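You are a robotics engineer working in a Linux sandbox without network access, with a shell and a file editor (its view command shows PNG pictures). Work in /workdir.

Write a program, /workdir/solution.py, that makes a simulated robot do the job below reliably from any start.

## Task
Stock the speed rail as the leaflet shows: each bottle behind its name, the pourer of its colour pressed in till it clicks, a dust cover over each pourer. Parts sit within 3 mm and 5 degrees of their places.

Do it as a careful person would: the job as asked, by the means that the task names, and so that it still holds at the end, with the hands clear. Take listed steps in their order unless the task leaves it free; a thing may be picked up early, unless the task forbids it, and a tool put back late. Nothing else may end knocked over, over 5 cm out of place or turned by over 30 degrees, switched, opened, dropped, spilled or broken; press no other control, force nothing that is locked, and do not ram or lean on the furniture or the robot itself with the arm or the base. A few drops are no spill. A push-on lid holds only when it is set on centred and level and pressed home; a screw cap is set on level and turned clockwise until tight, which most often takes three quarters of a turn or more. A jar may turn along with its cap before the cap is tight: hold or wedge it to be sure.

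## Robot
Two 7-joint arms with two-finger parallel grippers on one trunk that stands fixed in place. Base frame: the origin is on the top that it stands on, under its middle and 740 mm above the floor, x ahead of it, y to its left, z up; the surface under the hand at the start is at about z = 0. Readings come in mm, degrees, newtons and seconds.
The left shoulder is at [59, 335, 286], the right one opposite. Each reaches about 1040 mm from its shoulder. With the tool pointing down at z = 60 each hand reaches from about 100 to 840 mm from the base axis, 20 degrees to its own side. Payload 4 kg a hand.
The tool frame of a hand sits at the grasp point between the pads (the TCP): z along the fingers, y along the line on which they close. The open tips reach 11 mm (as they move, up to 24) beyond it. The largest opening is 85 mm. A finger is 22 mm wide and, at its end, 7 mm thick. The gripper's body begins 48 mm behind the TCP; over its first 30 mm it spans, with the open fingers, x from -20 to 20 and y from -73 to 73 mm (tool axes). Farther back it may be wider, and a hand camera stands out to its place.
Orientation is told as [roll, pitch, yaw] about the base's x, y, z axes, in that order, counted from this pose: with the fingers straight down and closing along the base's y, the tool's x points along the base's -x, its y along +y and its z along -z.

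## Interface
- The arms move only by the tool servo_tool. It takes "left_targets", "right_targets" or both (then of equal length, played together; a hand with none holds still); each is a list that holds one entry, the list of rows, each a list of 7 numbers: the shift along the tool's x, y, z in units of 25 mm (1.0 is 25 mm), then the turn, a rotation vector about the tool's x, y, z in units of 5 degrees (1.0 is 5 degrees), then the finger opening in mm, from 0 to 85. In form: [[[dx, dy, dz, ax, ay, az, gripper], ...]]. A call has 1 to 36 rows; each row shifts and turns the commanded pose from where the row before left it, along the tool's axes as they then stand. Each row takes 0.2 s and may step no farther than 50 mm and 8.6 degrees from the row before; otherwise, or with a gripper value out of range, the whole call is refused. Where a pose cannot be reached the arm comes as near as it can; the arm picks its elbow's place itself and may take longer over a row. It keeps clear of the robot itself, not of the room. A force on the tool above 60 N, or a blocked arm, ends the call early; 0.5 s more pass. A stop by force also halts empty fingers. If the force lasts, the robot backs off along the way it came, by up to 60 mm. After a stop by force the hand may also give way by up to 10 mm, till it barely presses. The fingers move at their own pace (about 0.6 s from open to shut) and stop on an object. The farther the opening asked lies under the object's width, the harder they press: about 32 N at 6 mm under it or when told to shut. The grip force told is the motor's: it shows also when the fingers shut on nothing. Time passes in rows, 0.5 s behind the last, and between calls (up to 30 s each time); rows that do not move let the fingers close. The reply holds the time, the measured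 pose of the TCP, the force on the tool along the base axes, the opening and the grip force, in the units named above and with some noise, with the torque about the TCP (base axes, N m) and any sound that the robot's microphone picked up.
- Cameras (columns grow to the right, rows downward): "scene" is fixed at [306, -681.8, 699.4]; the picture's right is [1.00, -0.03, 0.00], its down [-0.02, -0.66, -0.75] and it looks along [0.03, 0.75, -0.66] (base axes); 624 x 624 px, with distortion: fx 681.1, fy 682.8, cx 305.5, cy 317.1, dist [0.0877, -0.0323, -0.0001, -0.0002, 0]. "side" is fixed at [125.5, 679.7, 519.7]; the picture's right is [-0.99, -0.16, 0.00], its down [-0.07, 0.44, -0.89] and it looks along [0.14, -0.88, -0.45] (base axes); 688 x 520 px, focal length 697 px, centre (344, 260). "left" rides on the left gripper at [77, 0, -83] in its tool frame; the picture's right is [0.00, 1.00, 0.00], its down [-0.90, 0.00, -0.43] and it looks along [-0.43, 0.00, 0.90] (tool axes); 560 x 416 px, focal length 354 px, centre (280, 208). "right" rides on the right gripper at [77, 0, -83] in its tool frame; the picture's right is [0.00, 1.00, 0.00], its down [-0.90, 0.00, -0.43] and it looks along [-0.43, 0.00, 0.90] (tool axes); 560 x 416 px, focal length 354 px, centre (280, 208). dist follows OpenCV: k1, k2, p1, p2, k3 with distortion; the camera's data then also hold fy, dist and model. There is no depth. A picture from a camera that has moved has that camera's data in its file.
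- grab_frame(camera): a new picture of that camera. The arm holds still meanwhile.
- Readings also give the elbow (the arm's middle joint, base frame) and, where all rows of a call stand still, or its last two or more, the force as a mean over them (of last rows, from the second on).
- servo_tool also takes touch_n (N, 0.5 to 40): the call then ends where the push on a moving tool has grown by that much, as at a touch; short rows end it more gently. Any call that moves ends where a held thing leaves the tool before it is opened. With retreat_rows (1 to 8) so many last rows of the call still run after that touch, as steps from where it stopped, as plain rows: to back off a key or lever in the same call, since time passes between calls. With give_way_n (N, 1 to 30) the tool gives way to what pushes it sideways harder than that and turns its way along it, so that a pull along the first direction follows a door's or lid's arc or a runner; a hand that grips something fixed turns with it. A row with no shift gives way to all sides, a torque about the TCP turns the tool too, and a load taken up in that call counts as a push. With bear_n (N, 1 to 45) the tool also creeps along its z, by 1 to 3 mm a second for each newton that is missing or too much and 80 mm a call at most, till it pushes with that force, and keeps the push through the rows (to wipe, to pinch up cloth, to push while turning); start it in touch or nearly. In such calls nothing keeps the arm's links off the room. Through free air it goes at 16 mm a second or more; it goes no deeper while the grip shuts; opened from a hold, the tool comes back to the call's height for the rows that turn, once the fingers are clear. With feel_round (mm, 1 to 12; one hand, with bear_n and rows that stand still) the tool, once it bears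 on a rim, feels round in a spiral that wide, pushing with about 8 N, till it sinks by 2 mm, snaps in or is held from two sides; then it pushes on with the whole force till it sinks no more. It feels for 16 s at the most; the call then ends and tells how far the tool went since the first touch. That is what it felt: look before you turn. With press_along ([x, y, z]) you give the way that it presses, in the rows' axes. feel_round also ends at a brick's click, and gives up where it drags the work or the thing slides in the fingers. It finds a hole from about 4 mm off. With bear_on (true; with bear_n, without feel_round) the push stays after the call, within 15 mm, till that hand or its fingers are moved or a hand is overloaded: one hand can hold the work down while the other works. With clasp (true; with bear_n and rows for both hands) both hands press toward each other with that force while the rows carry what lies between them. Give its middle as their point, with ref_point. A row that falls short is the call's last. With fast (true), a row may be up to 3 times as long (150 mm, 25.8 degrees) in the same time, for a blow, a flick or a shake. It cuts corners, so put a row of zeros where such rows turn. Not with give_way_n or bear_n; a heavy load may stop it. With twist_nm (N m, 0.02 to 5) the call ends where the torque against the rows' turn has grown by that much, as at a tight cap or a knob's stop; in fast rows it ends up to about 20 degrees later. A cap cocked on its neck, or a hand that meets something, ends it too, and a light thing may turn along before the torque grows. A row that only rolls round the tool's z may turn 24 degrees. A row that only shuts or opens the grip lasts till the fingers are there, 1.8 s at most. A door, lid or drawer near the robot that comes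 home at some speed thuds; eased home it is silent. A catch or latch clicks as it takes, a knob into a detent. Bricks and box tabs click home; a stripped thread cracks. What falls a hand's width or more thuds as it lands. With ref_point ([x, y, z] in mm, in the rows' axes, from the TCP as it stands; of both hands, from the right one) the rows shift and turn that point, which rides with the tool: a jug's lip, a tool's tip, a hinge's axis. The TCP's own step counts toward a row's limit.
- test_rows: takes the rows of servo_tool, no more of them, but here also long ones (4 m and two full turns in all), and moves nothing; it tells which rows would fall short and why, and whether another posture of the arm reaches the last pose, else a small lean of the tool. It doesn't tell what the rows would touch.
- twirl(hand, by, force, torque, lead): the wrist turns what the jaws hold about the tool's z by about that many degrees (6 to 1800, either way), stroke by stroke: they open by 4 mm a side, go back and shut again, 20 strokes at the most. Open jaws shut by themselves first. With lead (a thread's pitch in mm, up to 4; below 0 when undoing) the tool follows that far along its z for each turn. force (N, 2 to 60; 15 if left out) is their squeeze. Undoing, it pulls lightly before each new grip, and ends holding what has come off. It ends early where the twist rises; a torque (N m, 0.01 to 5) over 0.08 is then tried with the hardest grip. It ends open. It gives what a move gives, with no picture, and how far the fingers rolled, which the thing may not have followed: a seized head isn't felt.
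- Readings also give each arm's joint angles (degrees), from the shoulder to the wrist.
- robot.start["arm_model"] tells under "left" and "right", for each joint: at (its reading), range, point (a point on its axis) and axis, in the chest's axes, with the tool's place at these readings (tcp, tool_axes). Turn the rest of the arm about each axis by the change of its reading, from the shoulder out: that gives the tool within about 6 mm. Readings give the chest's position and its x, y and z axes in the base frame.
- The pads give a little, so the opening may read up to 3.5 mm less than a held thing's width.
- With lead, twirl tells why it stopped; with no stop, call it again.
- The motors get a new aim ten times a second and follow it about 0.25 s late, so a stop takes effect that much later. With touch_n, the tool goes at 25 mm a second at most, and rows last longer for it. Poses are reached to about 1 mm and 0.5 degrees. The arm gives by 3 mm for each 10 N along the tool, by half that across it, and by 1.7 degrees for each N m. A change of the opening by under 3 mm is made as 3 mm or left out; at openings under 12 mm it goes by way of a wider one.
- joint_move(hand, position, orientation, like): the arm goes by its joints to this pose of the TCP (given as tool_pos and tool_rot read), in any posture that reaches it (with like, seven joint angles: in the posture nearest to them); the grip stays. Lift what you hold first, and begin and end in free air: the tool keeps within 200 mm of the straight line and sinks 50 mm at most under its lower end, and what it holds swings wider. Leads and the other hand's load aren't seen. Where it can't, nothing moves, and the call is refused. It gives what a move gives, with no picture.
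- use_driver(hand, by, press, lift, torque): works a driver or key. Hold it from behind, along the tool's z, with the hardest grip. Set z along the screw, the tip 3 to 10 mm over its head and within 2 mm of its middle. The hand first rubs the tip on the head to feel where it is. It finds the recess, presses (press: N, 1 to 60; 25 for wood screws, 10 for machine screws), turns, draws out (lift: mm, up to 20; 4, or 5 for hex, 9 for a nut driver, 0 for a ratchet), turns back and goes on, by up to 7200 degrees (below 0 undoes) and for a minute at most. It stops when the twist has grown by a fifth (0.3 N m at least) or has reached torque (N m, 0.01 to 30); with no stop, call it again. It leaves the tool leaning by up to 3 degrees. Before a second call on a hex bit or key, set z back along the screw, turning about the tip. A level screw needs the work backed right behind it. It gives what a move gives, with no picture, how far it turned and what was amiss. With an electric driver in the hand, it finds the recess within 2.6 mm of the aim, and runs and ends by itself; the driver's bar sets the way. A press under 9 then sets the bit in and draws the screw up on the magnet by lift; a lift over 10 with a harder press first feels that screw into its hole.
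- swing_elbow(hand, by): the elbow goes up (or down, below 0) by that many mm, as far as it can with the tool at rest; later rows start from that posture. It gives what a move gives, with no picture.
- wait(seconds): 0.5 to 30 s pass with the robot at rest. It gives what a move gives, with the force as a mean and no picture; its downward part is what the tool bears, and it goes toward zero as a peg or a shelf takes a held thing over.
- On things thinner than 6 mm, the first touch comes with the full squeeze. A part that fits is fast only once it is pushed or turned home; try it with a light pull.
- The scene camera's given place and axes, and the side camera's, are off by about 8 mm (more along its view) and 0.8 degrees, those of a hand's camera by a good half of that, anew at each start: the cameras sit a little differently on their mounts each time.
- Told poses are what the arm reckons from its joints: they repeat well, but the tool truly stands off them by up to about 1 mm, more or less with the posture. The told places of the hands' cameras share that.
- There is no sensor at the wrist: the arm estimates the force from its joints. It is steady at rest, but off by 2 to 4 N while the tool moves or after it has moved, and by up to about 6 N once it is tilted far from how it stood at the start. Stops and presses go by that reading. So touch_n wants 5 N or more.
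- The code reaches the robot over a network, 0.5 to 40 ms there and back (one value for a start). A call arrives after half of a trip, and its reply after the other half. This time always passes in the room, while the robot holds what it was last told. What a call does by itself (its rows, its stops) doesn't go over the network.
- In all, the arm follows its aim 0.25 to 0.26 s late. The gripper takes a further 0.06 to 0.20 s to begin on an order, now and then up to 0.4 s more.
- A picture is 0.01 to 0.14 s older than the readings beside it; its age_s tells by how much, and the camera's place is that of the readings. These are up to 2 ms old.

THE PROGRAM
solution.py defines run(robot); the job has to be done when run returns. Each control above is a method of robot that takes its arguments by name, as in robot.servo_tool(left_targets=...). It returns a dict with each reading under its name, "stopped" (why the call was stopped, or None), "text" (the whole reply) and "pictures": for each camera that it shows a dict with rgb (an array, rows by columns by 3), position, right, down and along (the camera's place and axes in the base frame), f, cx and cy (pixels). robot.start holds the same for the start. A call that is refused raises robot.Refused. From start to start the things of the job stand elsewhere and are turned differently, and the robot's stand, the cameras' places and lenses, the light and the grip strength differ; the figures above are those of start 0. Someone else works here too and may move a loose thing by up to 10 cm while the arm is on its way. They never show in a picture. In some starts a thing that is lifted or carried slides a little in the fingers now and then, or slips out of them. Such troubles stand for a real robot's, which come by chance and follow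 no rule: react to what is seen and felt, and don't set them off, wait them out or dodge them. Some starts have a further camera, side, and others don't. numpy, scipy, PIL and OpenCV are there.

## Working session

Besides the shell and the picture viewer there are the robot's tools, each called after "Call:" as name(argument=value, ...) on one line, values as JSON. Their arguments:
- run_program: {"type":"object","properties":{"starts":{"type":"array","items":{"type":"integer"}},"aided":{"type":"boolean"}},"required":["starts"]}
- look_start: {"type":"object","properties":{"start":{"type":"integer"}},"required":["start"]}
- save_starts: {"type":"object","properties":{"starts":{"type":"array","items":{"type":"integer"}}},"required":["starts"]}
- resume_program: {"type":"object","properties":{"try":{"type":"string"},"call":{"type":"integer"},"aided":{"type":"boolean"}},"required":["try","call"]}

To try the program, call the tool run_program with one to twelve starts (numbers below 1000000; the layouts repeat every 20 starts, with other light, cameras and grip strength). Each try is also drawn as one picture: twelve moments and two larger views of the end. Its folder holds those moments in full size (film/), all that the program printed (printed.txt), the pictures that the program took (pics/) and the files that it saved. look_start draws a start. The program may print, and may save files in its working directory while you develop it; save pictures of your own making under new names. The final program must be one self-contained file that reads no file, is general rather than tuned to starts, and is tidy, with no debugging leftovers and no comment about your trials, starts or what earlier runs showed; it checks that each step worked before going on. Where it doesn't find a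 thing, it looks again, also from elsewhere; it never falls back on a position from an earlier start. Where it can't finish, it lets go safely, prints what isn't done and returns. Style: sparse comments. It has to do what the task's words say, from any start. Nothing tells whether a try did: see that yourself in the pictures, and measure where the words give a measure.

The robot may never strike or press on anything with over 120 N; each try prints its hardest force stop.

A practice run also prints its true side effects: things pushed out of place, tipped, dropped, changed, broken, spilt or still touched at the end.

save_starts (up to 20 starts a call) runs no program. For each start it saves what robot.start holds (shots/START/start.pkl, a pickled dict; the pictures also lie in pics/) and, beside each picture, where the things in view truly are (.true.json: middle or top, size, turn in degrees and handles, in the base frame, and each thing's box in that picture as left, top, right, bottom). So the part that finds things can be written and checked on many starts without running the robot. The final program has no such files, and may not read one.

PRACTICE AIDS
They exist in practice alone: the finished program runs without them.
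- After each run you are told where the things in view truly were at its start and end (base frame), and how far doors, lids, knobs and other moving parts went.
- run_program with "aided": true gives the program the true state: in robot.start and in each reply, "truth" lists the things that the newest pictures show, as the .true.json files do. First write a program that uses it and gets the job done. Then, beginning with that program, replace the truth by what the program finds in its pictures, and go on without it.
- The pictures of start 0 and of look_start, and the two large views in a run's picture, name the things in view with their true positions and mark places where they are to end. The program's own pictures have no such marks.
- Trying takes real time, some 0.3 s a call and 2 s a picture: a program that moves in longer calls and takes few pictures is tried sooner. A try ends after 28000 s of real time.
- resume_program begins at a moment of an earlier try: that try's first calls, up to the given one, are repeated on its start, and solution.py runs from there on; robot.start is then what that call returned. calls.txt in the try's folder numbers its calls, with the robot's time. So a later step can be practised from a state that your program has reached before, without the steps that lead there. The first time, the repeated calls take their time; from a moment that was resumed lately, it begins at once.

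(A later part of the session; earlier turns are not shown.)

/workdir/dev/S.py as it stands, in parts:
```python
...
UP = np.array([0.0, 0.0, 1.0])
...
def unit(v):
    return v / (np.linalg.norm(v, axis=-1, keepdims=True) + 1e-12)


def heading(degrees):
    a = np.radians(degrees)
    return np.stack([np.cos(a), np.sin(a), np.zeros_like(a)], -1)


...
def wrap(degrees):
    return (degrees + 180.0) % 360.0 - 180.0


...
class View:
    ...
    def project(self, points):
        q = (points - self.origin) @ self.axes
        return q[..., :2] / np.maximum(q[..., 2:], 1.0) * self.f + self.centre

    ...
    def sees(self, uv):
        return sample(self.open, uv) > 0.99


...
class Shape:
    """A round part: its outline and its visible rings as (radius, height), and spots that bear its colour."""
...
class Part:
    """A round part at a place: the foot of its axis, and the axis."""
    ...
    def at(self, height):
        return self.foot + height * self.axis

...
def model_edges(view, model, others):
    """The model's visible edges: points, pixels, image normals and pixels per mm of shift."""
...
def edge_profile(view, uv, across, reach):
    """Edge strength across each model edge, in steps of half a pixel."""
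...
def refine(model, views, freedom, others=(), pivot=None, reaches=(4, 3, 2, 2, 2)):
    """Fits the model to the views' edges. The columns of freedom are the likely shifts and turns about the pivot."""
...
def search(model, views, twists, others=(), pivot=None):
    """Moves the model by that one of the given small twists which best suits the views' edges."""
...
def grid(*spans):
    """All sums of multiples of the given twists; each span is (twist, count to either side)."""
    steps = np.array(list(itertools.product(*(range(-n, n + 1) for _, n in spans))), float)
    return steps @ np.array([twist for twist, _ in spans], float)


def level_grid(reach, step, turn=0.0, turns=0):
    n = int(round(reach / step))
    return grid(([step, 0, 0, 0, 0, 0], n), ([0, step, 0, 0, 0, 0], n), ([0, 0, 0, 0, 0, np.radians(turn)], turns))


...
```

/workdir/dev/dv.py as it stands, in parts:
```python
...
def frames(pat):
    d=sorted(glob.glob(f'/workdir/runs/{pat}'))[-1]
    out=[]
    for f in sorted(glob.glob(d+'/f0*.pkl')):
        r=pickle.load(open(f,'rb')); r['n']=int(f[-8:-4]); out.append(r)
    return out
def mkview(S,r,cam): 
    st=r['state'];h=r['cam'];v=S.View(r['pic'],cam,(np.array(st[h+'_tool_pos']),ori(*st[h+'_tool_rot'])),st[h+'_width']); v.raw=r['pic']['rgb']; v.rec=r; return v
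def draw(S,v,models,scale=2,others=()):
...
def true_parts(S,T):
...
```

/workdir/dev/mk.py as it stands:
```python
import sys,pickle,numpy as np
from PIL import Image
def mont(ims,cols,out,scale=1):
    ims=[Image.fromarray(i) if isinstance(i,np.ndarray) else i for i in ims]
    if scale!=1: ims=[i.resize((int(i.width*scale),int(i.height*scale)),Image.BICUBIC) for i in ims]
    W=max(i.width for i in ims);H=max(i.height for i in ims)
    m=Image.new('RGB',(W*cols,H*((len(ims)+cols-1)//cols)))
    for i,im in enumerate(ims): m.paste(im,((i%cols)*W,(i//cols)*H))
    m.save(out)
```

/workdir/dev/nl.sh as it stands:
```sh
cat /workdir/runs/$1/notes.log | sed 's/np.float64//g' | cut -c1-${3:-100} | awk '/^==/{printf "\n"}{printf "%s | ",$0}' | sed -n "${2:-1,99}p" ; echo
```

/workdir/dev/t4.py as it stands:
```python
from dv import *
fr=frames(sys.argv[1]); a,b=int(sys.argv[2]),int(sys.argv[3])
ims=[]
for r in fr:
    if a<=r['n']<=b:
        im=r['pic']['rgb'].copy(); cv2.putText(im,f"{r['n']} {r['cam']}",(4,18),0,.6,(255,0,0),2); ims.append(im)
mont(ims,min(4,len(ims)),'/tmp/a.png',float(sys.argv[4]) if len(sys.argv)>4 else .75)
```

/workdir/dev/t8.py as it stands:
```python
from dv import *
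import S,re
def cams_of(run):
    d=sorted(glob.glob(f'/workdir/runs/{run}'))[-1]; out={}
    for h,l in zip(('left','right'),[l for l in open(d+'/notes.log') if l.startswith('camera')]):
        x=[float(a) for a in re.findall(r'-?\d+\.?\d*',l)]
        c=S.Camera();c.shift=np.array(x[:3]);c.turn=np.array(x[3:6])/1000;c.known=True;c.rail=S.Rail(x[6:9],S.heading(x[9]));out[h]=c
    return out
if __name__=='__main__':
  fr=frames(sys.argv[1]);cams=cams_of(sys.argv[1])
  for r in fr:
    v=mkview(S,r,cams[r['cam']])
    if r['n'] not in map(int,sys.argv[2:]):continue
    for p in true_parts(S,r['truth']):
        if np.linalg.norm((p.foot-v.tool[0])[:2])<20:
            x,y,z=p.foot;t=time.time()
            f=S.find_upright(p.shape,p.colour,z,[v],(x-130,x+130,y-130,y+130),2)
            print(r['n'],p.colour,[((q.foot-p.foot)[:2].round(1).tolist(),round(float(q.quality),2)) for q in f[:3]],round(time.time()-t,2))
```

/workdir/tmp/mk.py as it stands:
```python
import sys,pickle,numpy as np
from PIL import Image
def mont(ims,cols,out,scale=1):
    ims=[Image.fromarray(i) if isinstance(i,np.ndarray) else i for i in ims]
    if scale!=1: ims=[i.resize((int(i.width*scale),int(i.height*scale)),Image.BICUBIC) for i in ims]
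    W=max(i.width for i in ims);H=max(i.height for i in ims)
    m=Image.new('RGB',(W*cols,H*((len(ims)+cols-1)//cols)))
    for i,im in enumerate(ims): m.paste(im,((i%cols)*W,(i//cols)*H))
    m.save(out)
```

View /tmp/a.png

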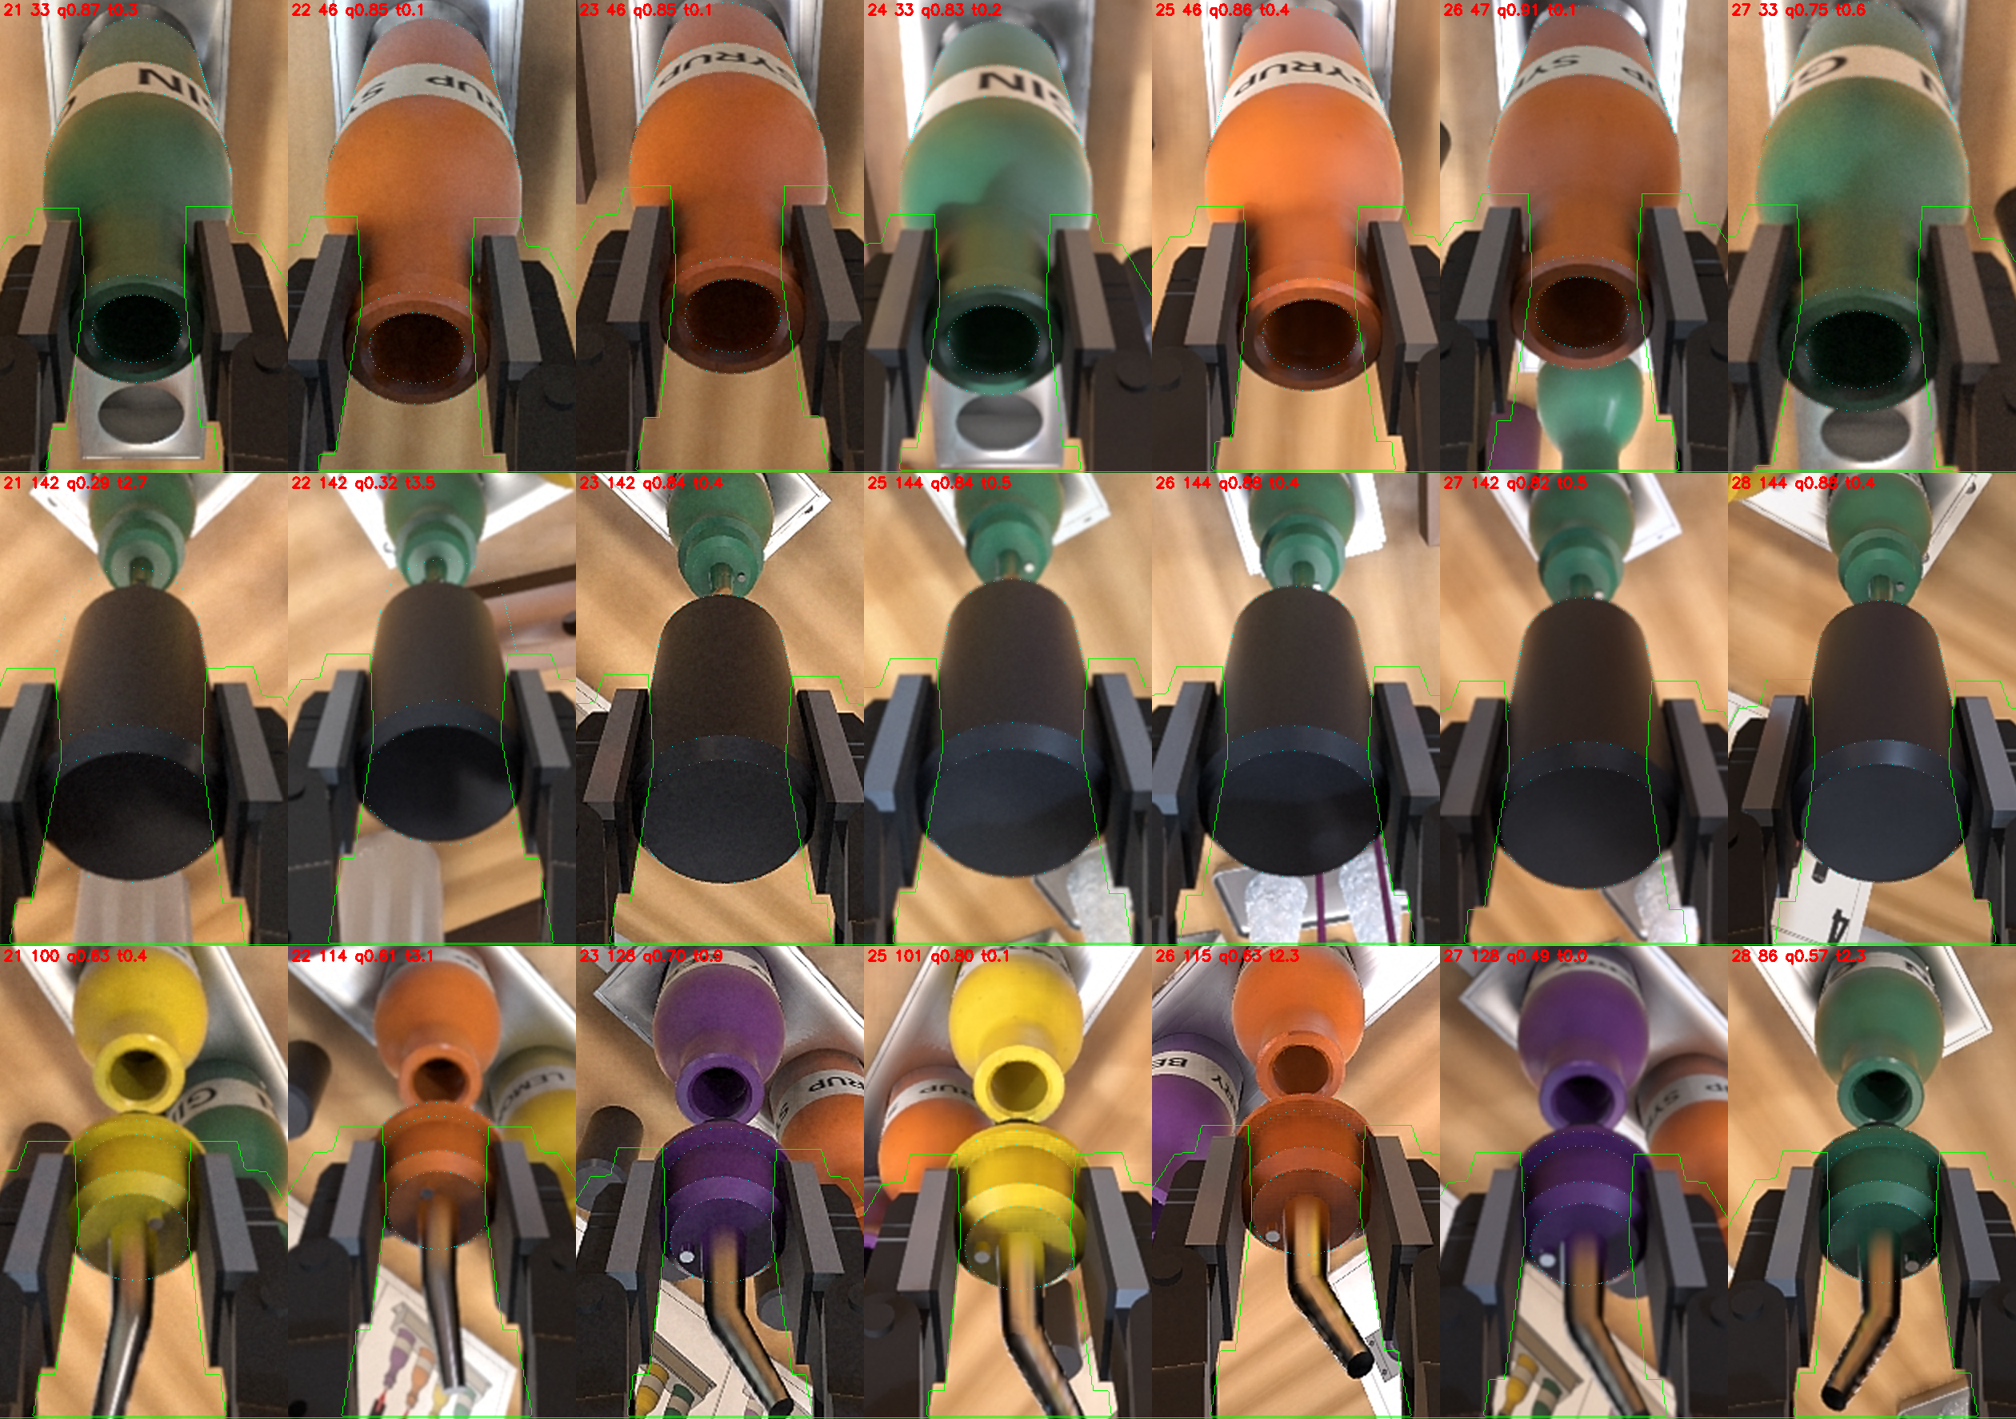

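```bash
cd /workdir/dev; sh nl.sh 010_start30 13; sed -n '174,183p' ../runs/010_start30/calls.log | cut -c1-120; python t4.py 010_start30 172 183 .6;  cat ../runs/0{08,09,10}*/notes.log | awk '/^==/{s=$2} /^(touch|set) /{gsub(/[][]/,""); if($5>2.9||$5<-2||$2!="True") printf "%s %s %s %s; ", s,$3,$4,$5} /^press/{if($NF!="snap") printf "NOSNAP; "}'
```

```text
== put_cover 3 call 173 | plan ((19.293747737011472), 'right', 0, (-45.0), (-45.0)) | locate [([471.5, -61.9, 0.0], 0.65)] | plan ((10.887571817405231), 'right', 0, (-135.0), (-135.0)) | locate [([464.6, -34.3, 0.0], 0.69), ([351.7, 20.8, 0.0], 0.4)] | plan ((17.09285502995766), 'right', 0, (-120.0), (-120.0)) | locate [([465.2, -34.6, 0.0], 0.73)] | grasped 34.8 [0.7 0.1 0.6] 0.6 0.61 | carried 34.8 [ 0.3 -0.2  0. ] 0.7 0.83 | pourer now [-0.8 -1.1  0. ] 0.79 | touch True [0.1 0.6 0.7] | locate [([360.3, -130.6, 157.0], 0.89)] | 
174 t=269.1 servo l [329.4, 479.9, 379.3] [0.2, 0.0, 90.0] F[-1.0, -0.5, 0.8] w56.0/0.1 ez707 j7 119  
175 t=272.4 servo r [488.2, -129.0, 107.4] [-0.3, -0.2, -45.0] F[0.2, -0.8, 0.1] w56.8/0.1 ez608 j7 85  
176 pic right
177 t=277.3 servo r [472.0, -62.5, 109.0] [-0.2, 0.2, -134.8] F[-0.6, -0.4, -0.1] w56.8/0.1 ez618 j7 2  
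178 pic right
179 t=280.3 servo r [464.1, -33.7, 109.1] [0.2, -0.1, -120.0] F[-0.1, -0.9, -1.0] w56.8/0.0 ez612 j7 11  
180 pic right
181 t=281.8 servo r [465.3, -35.1, 94.1] [0.3, -0.1, -120.1] F[-0.7, -1.7, 0.6] w56.8/0.1 ez605 j7 11  
182 t=284.0 servo r [465.5, -34.6, 55.9] [0.3, -0.1, -120.0] F[-0.2, -0.7, 0.2] w56.8/0.2 ez588 j7 10  
183 t=285.1 servo r [465.6, -34.5, 56.1] [0.3, 0.0, -120.0] F[-0.2, -0.7, 0.3] w34.8/35.8 ez588 j7 10  
stock_bottle -0. 0.8 3.; put_cover 0.6 -0.3 15.; stock_bottle -0.1 -0.1 44.5; press_pourer -0.1 4.3 32.2; NOSNAP; press_pourer 0.6 -0.3 -4.4; NOSNAP; put_cover 0.3 -0.5 3.7; put_cover -0.1 -0.5 -4.6; press_pourer 0.5 -0.8 3.7; press_pourer -0.5 -1.5 4.1; press_pourer -1.2 -1. 4.; put_cover 0.9 -0.3 22.2; press_pourer 0.5 0. 4.; press_pourer -1. -1.3 3.3; press_pourer -0.1 0.8 4.8; press_pourer -0.2 1.4 3.6; put_cover 0.3 -0.6 18.7; put_cover 0. -0.8 25.8; press_pourer -0.6 1.1 3.8; press_pourer -0.1 1.4 3.8; 
```

View /tmp/a.png

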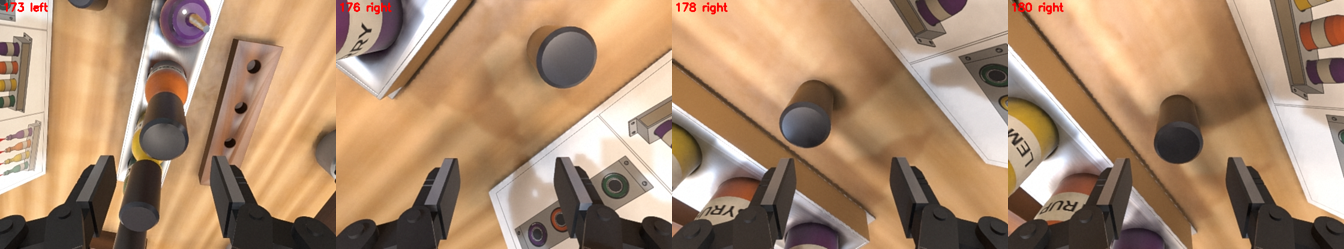

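```bash
cd /workdir/dev; cat > t12.py <<'E'
from dv import *
import S,os,collections
from t8 import cams_of
def in_hand(part,view):
    p,axes=view.tool;x,y,z=axes.T
    part=S.search(part,[view],S.grid((np.r_[.5*x,0,0,0],8),(np.r_[.4*y,0,0,0],6),(np.r_[.7*z,0,0,0],8)),pivot=p)
    return S.refine(part,[view],np.array([np.r_[5*x,0,0,0],np.r_[2*y,0,0,0],np.r_[10*z,0,0,0],np.r_[0,0,0,.01*y]]).T,pivot=p)
for d in sorted(glob.glob('/workdir/runs/009*')+glob.glob('/workdir/runs/010*')):
    run=os.path.basename(d);cams=cams_of(run);E=collections.defaultdict(list)
    for r in frames(run):
        h=r['cam']
        if r['n']<26 or h=='scene' or r['state'][h+'_finger_force']<10 or r['state'][h+'_tool_pos'][2]<200:continue
        v=mkview(S,r,cams[h]);P=true_parts(S,r['truth'])
        st=sorted([p for p in P if np.linalg.norm((p.foot-v.tool[0])[:2])<8],key=lambda p:-p.foot[2])
        if len(st)<2:continue
        q=in_hand(st[0],v);t=S.refine(S.search(st[1],[v],S.level_grid(4,.5),[q]),[v],S.ON_TABLE,[q])
        a=(q.foot-st[0].foot)@v.tool[1];b=(t.at(t.shape.high)-st[1].at(t.shape.high))@v.tool[1]
        E[h,st[0].shape.high].append(np.r_[a,b[:2],(a-b)[:2],q.quality,t.quality])
    for k in sorted(E):print(run[-2:],k[0][0],int(k[1]),len(E[k]),np.mean(E[k],0).round(1),end=' |')
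    print()
E
python t12.py | tr -s ' ' | sed 's/0\.\([ ]\)/0\1/g'
```

```text
21 l 20 4 [ 0.4 0.2 0.7 1.2 0.3 -0.8 -0.1 0.6 0.8] |21 l 64 2 [ 0.1 0.7 -0 0.8 0.3 -0.7 0.4 0.9 0.8] |21 r 64 2 [ 1.1 0.4 -0.5 1.3 0.3 -0.3 0.2 0.9 0.6] |
22 l 20 4 [-0.9 0.1 0.1 -0.8 0.4 -0.1 -0.3 0.5 0.8] |22 l 64 2 [-1.5 -1.2 0.4 -0.1 -1.1 -1.5 -0.2 0.8 0.8] |22 r 64 2 [-0.9 0.2 -0.7 -0.4 0.6 -0.5 -0.4 0.8 0.7] |
23 l 20 4 [-1.3 -0.2 0.4 -0.6 -0.1 -0.7 -0.1 0.7 0.9] |23 l 64 3 [-0.7 -0.2 0.1 -0.8 0 0 -0.2 0.9 0.8] |

25 l 20 1 [ 0.6 0.3 -0.5 0.6 0 -0 0.3 0.5 0.7] |25 l 64 2 [ 0.1 -0.1 -0.4 0.7 -0.6 -0.6 0.4 0.9 0.6] |25 r 20 1 [-0.9 0.2 1.1 -0.4 0.3 -0.5 -0.1 0.8 0.9] |
26 l 20 1 [ 0.3 -0.6 -1. 0.7 -1.6 -0.3 1. 0.5 0.8] |26 l 64 4 [ 0.3 -0.3 -0.2 0.2 -0.7 0.1 0.3 0.9 0.8] |26 r 20 3 [ 0.1 -0.4 0.8 0.6 -0.3 -0.5 -0.1 0.7 0.9] |
27 l 20 4 [-0.4 0.8 -0.5 0.2 1.1 -0.6 -0.3 0.6 0.8] |27 l 64 2 [-0.9 0.9 -0.5 -0.4 0.6 -0.5 0.3 0.8 0.7] |27 r 64 2 [ 0.1 -0.2 -0.6 0.2 -0.1 -0.1 -0.1 0.8 0.7] |
28 l 20 1 [-0.8 -1.2 0 -0.2 -1.3 -0.7 0.1 0.6 0.9] |28 l 64 2 [-1. -0.7 -0 -0.4 -1. -0.7 0.3 0.8 0.7] |28 r 20 3 [-0.4 0.1 0.7 0 0.5 -0.5 -0.4 0.7 0.9] |

30 l 20 4 [-0.9 -0.5 0.4 -0.5 -0.7 -0.4 0.2 0.7 0.8] |30 l 64 3 [-0.7 -1. -0.1 -0.4 -0.9 -0.3 -0 0.9 0.8] |30 r 64 1 [-0.7 0.7 -0.6 -0.5 0.8 -0.3 -0 0.8 0.8] |
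31 l 20 1 [-0.9 -1.2 -0.1 -0.7 -0.7 -0.2 -0.5 0.6 0.9] |31 l 64 3 [-0.1 -0.9 0.1 -0.2 -0.8 0 -0.1 0.9 0.8] |31 r 20 3 [-1.1 -0.2 0.6 -0.3 -0.2 -0.8 -0 0.7 0.9] |31 r 64 1 [-0.6 -0.4 -0 -0.6 -0.3 0 -0.1 0.9 0.8] |

33 l 20 1 [-0.4 0.3 0.8 0.1 1. -0.5 -0.6 0.6 0.8] |33 l 64 3 [-1.3 0 -0.2 -1.2 0.3 -0.1 -0.3 0.9 0.9] |33 r 20 3 [-0.3 0.8 -0 0.3 0.9 -0.6 -0.2 0.7 0.9] |33 r 64 1 [-0.6 1.1 -0.4 -0.3 1. -0.3 0.1 0.8 0.8] |
```

```bash
cd /workdir/dev; cat > t13.py <<'E'
from dv import *
import S,os,collections
from t8 import cams_of
def load():
  D=[]
  for d in sorted(glob.glob('/workdir/runs/009*')+glob.glob('/workdir/runs/010*')):
    run=os.path.basename(d);cams=cams_of(run)
    for r in frames(run):
        h=r['cam']
        if r['n']<70 or h=='scene' or r['state'][h+'_finger_force']>10:continue
        v=mkview(S,r,cams[h]);P=true_parts(S,r['truth'])
        for p in P:
            if p.shape is S.POURER and np.linalg.norm((p.foot-v.tool[0])[:2])<8 and 60<v.tool[0][2]-p.foot[2]<115 and not any(o.shape is S.COVER and np.linalg.norm(o.foot-p.foot)<10 for o in P):
                q=S.refine(S.search(p,[v],S.level_grid(4,.4)),[v],S.ON_TABLE);q.yaw=p.yaw;D.append((v,q,run))
  return D
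def pieces(p,yaw,g):
    z0,off,z1,r0,r1,pr,pz,prad=g;w=S.heading(float(yaw));tip=off*w+(z1-z0)*S.UP;L=np.linalg.norm(tip)
    return [S.Part(S.Shape([(r0,0),(r1,L)],[(r1,L)],[]),'steel',p.at(z0),tip/L),S.Part(S.Shape([(prad,pz-3),(prad,pz)],[(prad,pz)],[]),'steel',p.foot-pr*w),S.Part(S.Shape([(r0,21),(r0,z0)],[],[]),'steel',p.foot)]
if __name__=='__main__':
  D=load();print(len(D),np.percentile([q.quality for v,q,_ in D],[5,25,50]))
  def score(g,k,sub):
    t=0
    for v,q,_ in sub:
        M=pieces(q,q.yaw,g);_,uv,ac,_=S.model_edges(v,M[k],[m for m in M if m is not M[k]])
        if len(uv):
            s=S.edge_profile(v,uv,ac,.5)[1].mean(1);t+=(s/(s+8)).mean()
    return t/len(sub)
  from scipy.optimize import minimize
  g=np.array([42,8,60,3.8,2.6,8.5,24,1.5]);sub=D[::2]
  for k,idx in((0,[0,1,2,3,4]),(1,[5,6,7])):
    def f(x):
        h=g.copy();h[idx]=x;return -score(h,k,sub)
    r=minimize(f,g[idx],method='Nelder-Mead',options=dict(maxfev=150,initial_simplex=g[idx]+np.vstack([np.zeros(len(idx)),np.diag([1.5,1,1.5,.3,.3] if k==0 else [.7,1,.3])])));g[idx]=r.x;print(r.x,r.fun)
  ims=[]
  for v,q,_ in D[1::5][:18]:
    M=pieces(q,q.yaw,g);u=v.project(q.at(25)).astype(int);im=draw(S,v,M,3,M);ims.append(im[max(u[1]*3-190,0):u[1]*3+290,u[0]*3-150:u[0]*3+150])
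  mont(ims,6,'/tmp/a.png',.9)
E
time python t13.py
```

```text
78 [0.58 0.67 0.71]
[42.41  8.03 58.87  2.6   2.27] -0.4795770049095154
[ 7.51 23.76  1.37] -0.4934441149234772
real	0m23.951s
user	0m23.003s
sys	0m1.359s
```

View /tmp/a.png

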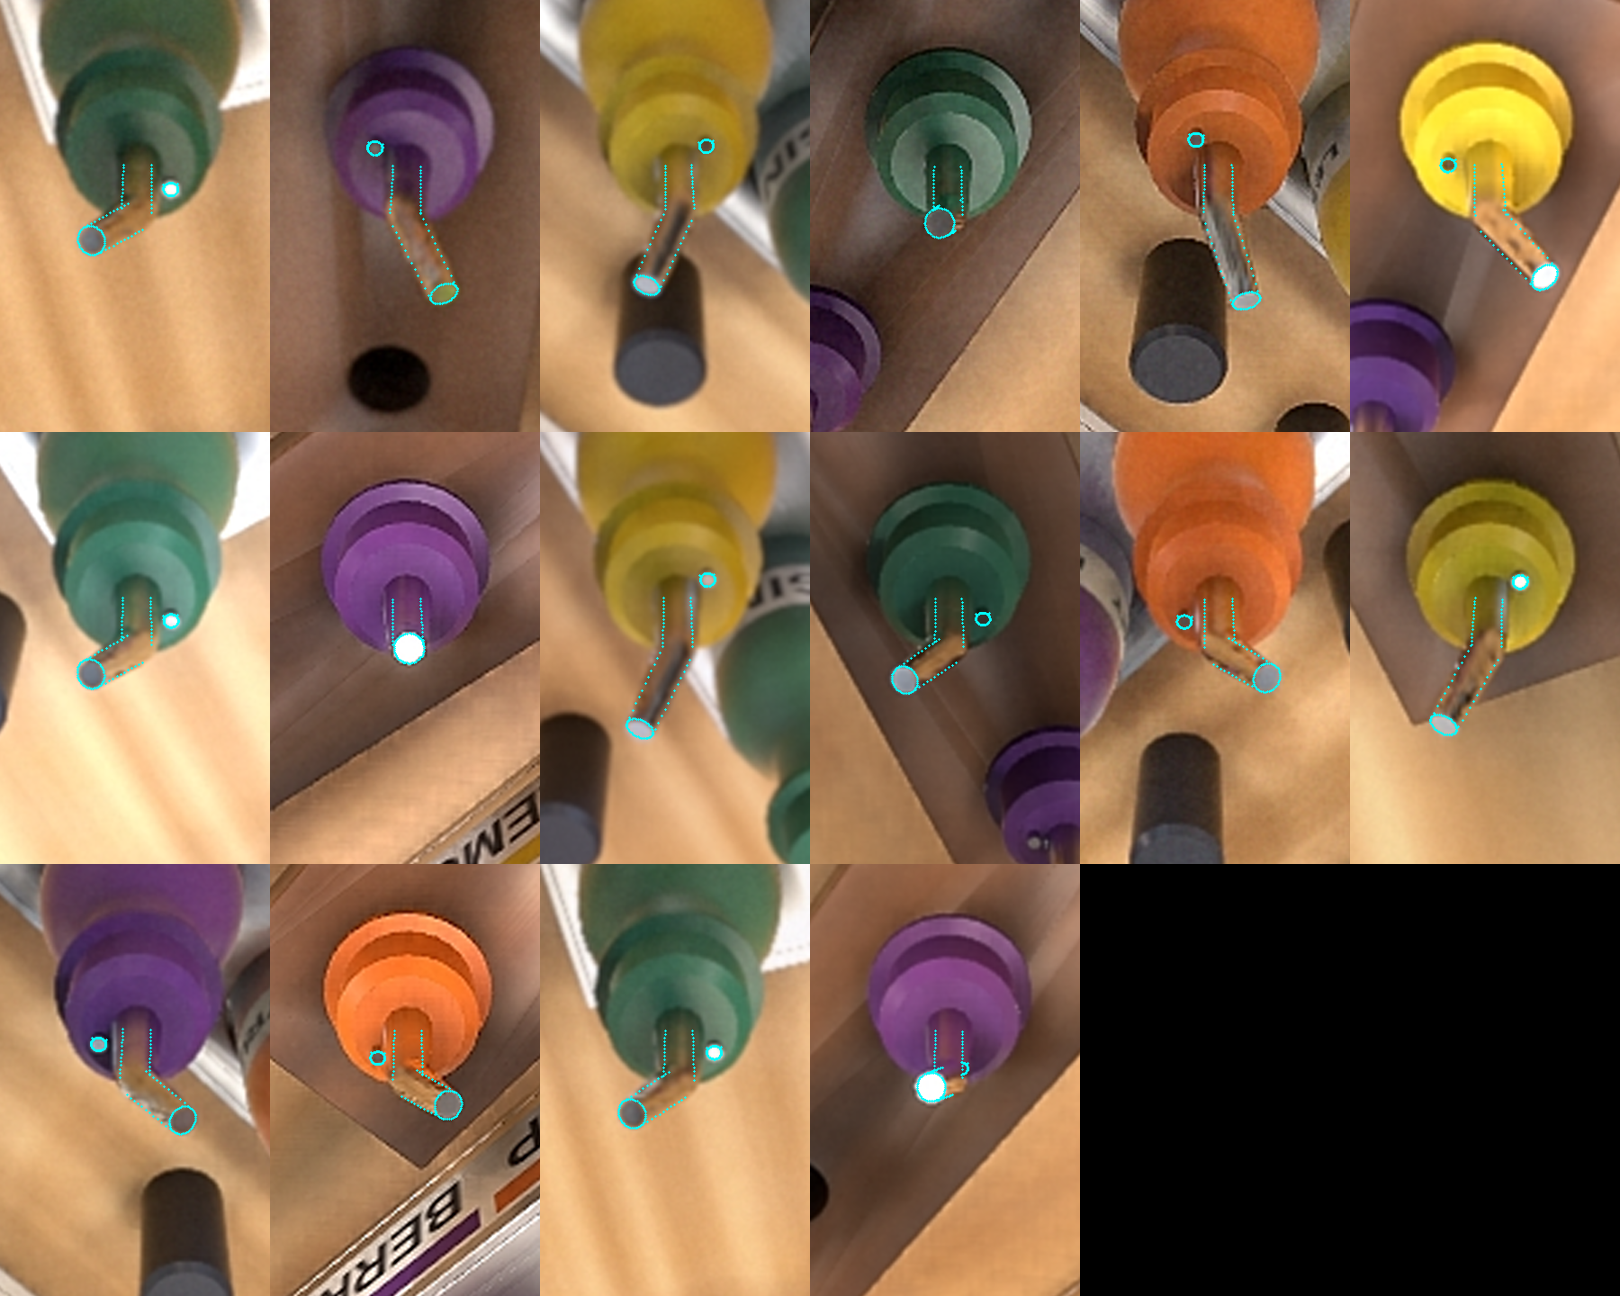

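```bash
cd /workdir/dev; cat > t14.py <<'E'
from t13 import *
from S import *
TUBE=Shape([(2.7,0),(2.27,18.3)],[(2.27,18.3)],[]);VENT=Shape([(1.37,0),(1.37,0.1)],[(1.37,0.1)],[])
STEM=Shape([(3.3,21),(2.8,42.4)],[],[])
def spout_direction(pourer, views,wt=1.):
    def strength(yaw):
        way = heading(float(yaw))
        tube = Part(TUBE, 'steel', pourer.at(42.4), unit(8.03 * way + 16.46 * UP))
        vent = Part(VENT, 'steel', pourer.at(23.7) - 7.5 * way)
        total = 0.0
        for view, (piece, others,w) in itertools.product(views, ((tube, [],1), (vent, [tube,Part(STEM,'steel',pourer.foot)],wt))):
            _, uv, across, _ = model_edges(view, piece, others)
            edge = edge_profile(view, uv, across, 0.5)[1].mean(1)
            total += w*(np.mean(edge / (edge + 8)) if len(uv)>10 else 0.3)
        return total
    coarse = max(np.arange(0, 360, 5.0), key=strength)
    return max(coarse + np.arange(-6, 6.1, 1), key=strength)
D=load()
for wt in(0,.5,1,2):
    t=time.time();e=np.array([wrap(spout_direction(q,[v],wt)-q.yaw) for v,q,_ in D]);print(wt,np.sort(abs(e))[-8:],np.median(abs(e)),e[abs(e)<10].std(),(time.time()-t)/len(D))
E
python t14.py
```

```text
0 [  2.   2.   2.   2.   2.  78.  81. 121.] 1.0 0.8543743649920423 0.21522687337337396
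0.5 [1. 1. 1. 1. 2. 2. 2. 3.] 0.0 0.796936936816413 0.21775430899399978
1 [1. 1. 1. 2. 2. 2. 2. 3.] 0.0 0.7799467268848785 0.16933913719959748
2 [ 2.  2.  2.  2.  3. 29. 49. 73.] 0.0 0.8647157529115179 0.1874542419727032
```

```bash
cd /workdir/dev; cat > t15.py <<'E'
from dv import *
import S
from t8 import cams_of
run='009_start25';cams=cams_of(run);ims=[]
for r in frames(run):
    if r['cam']=='scene':continue
    v=mkview(S,r,cams[r['cam']])
    for t in r['truth']:
        if t['tilt']>40 and ('pourer' in t['name'] or 'cover' in t['name']):
            c=np.array(t['centre']);u=v.project(c)
            if 40<u[0]<520 and 40<u[1]<380 and v.sees(u[None])[0]:
                print(r['n'],t['name'],t['centre'],t['tilt'],t['yaw'],t['foot_top_z']);u=u.astype(int);a=np.pad(v.raw,((70,70),(70,70),(0,0)))
                ims.append(cv2.resize(a[u[1]:u[1]+140,u[0]:u[0]+140],None,fx=2.5,fy=2.5,interpolation=cv2.INTER_CUBIC))
mont(ims[:15],5,'/tmp/a.png')
E
python t15.py
```

```text
129 orange pourer [245.0, -119.0, 15.0] 98 -44.0 [-11.0, 41.0]
135 orange pourer [245.0, -119.0, 15.0] 98 -44.0 [-11.0, 41.0]
184 orange pourer [245.0, -119.0, 15.0] 98 -44.0 [-11.0, 41.0]
184 purple pourer [458.0, -294.0, 13.0] 104 -50.0 [-16.0, 43.0]
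189 orange pourer [245.0, -119.0, 15.0] 98 -44.0 [-11.0, 41.0]
```

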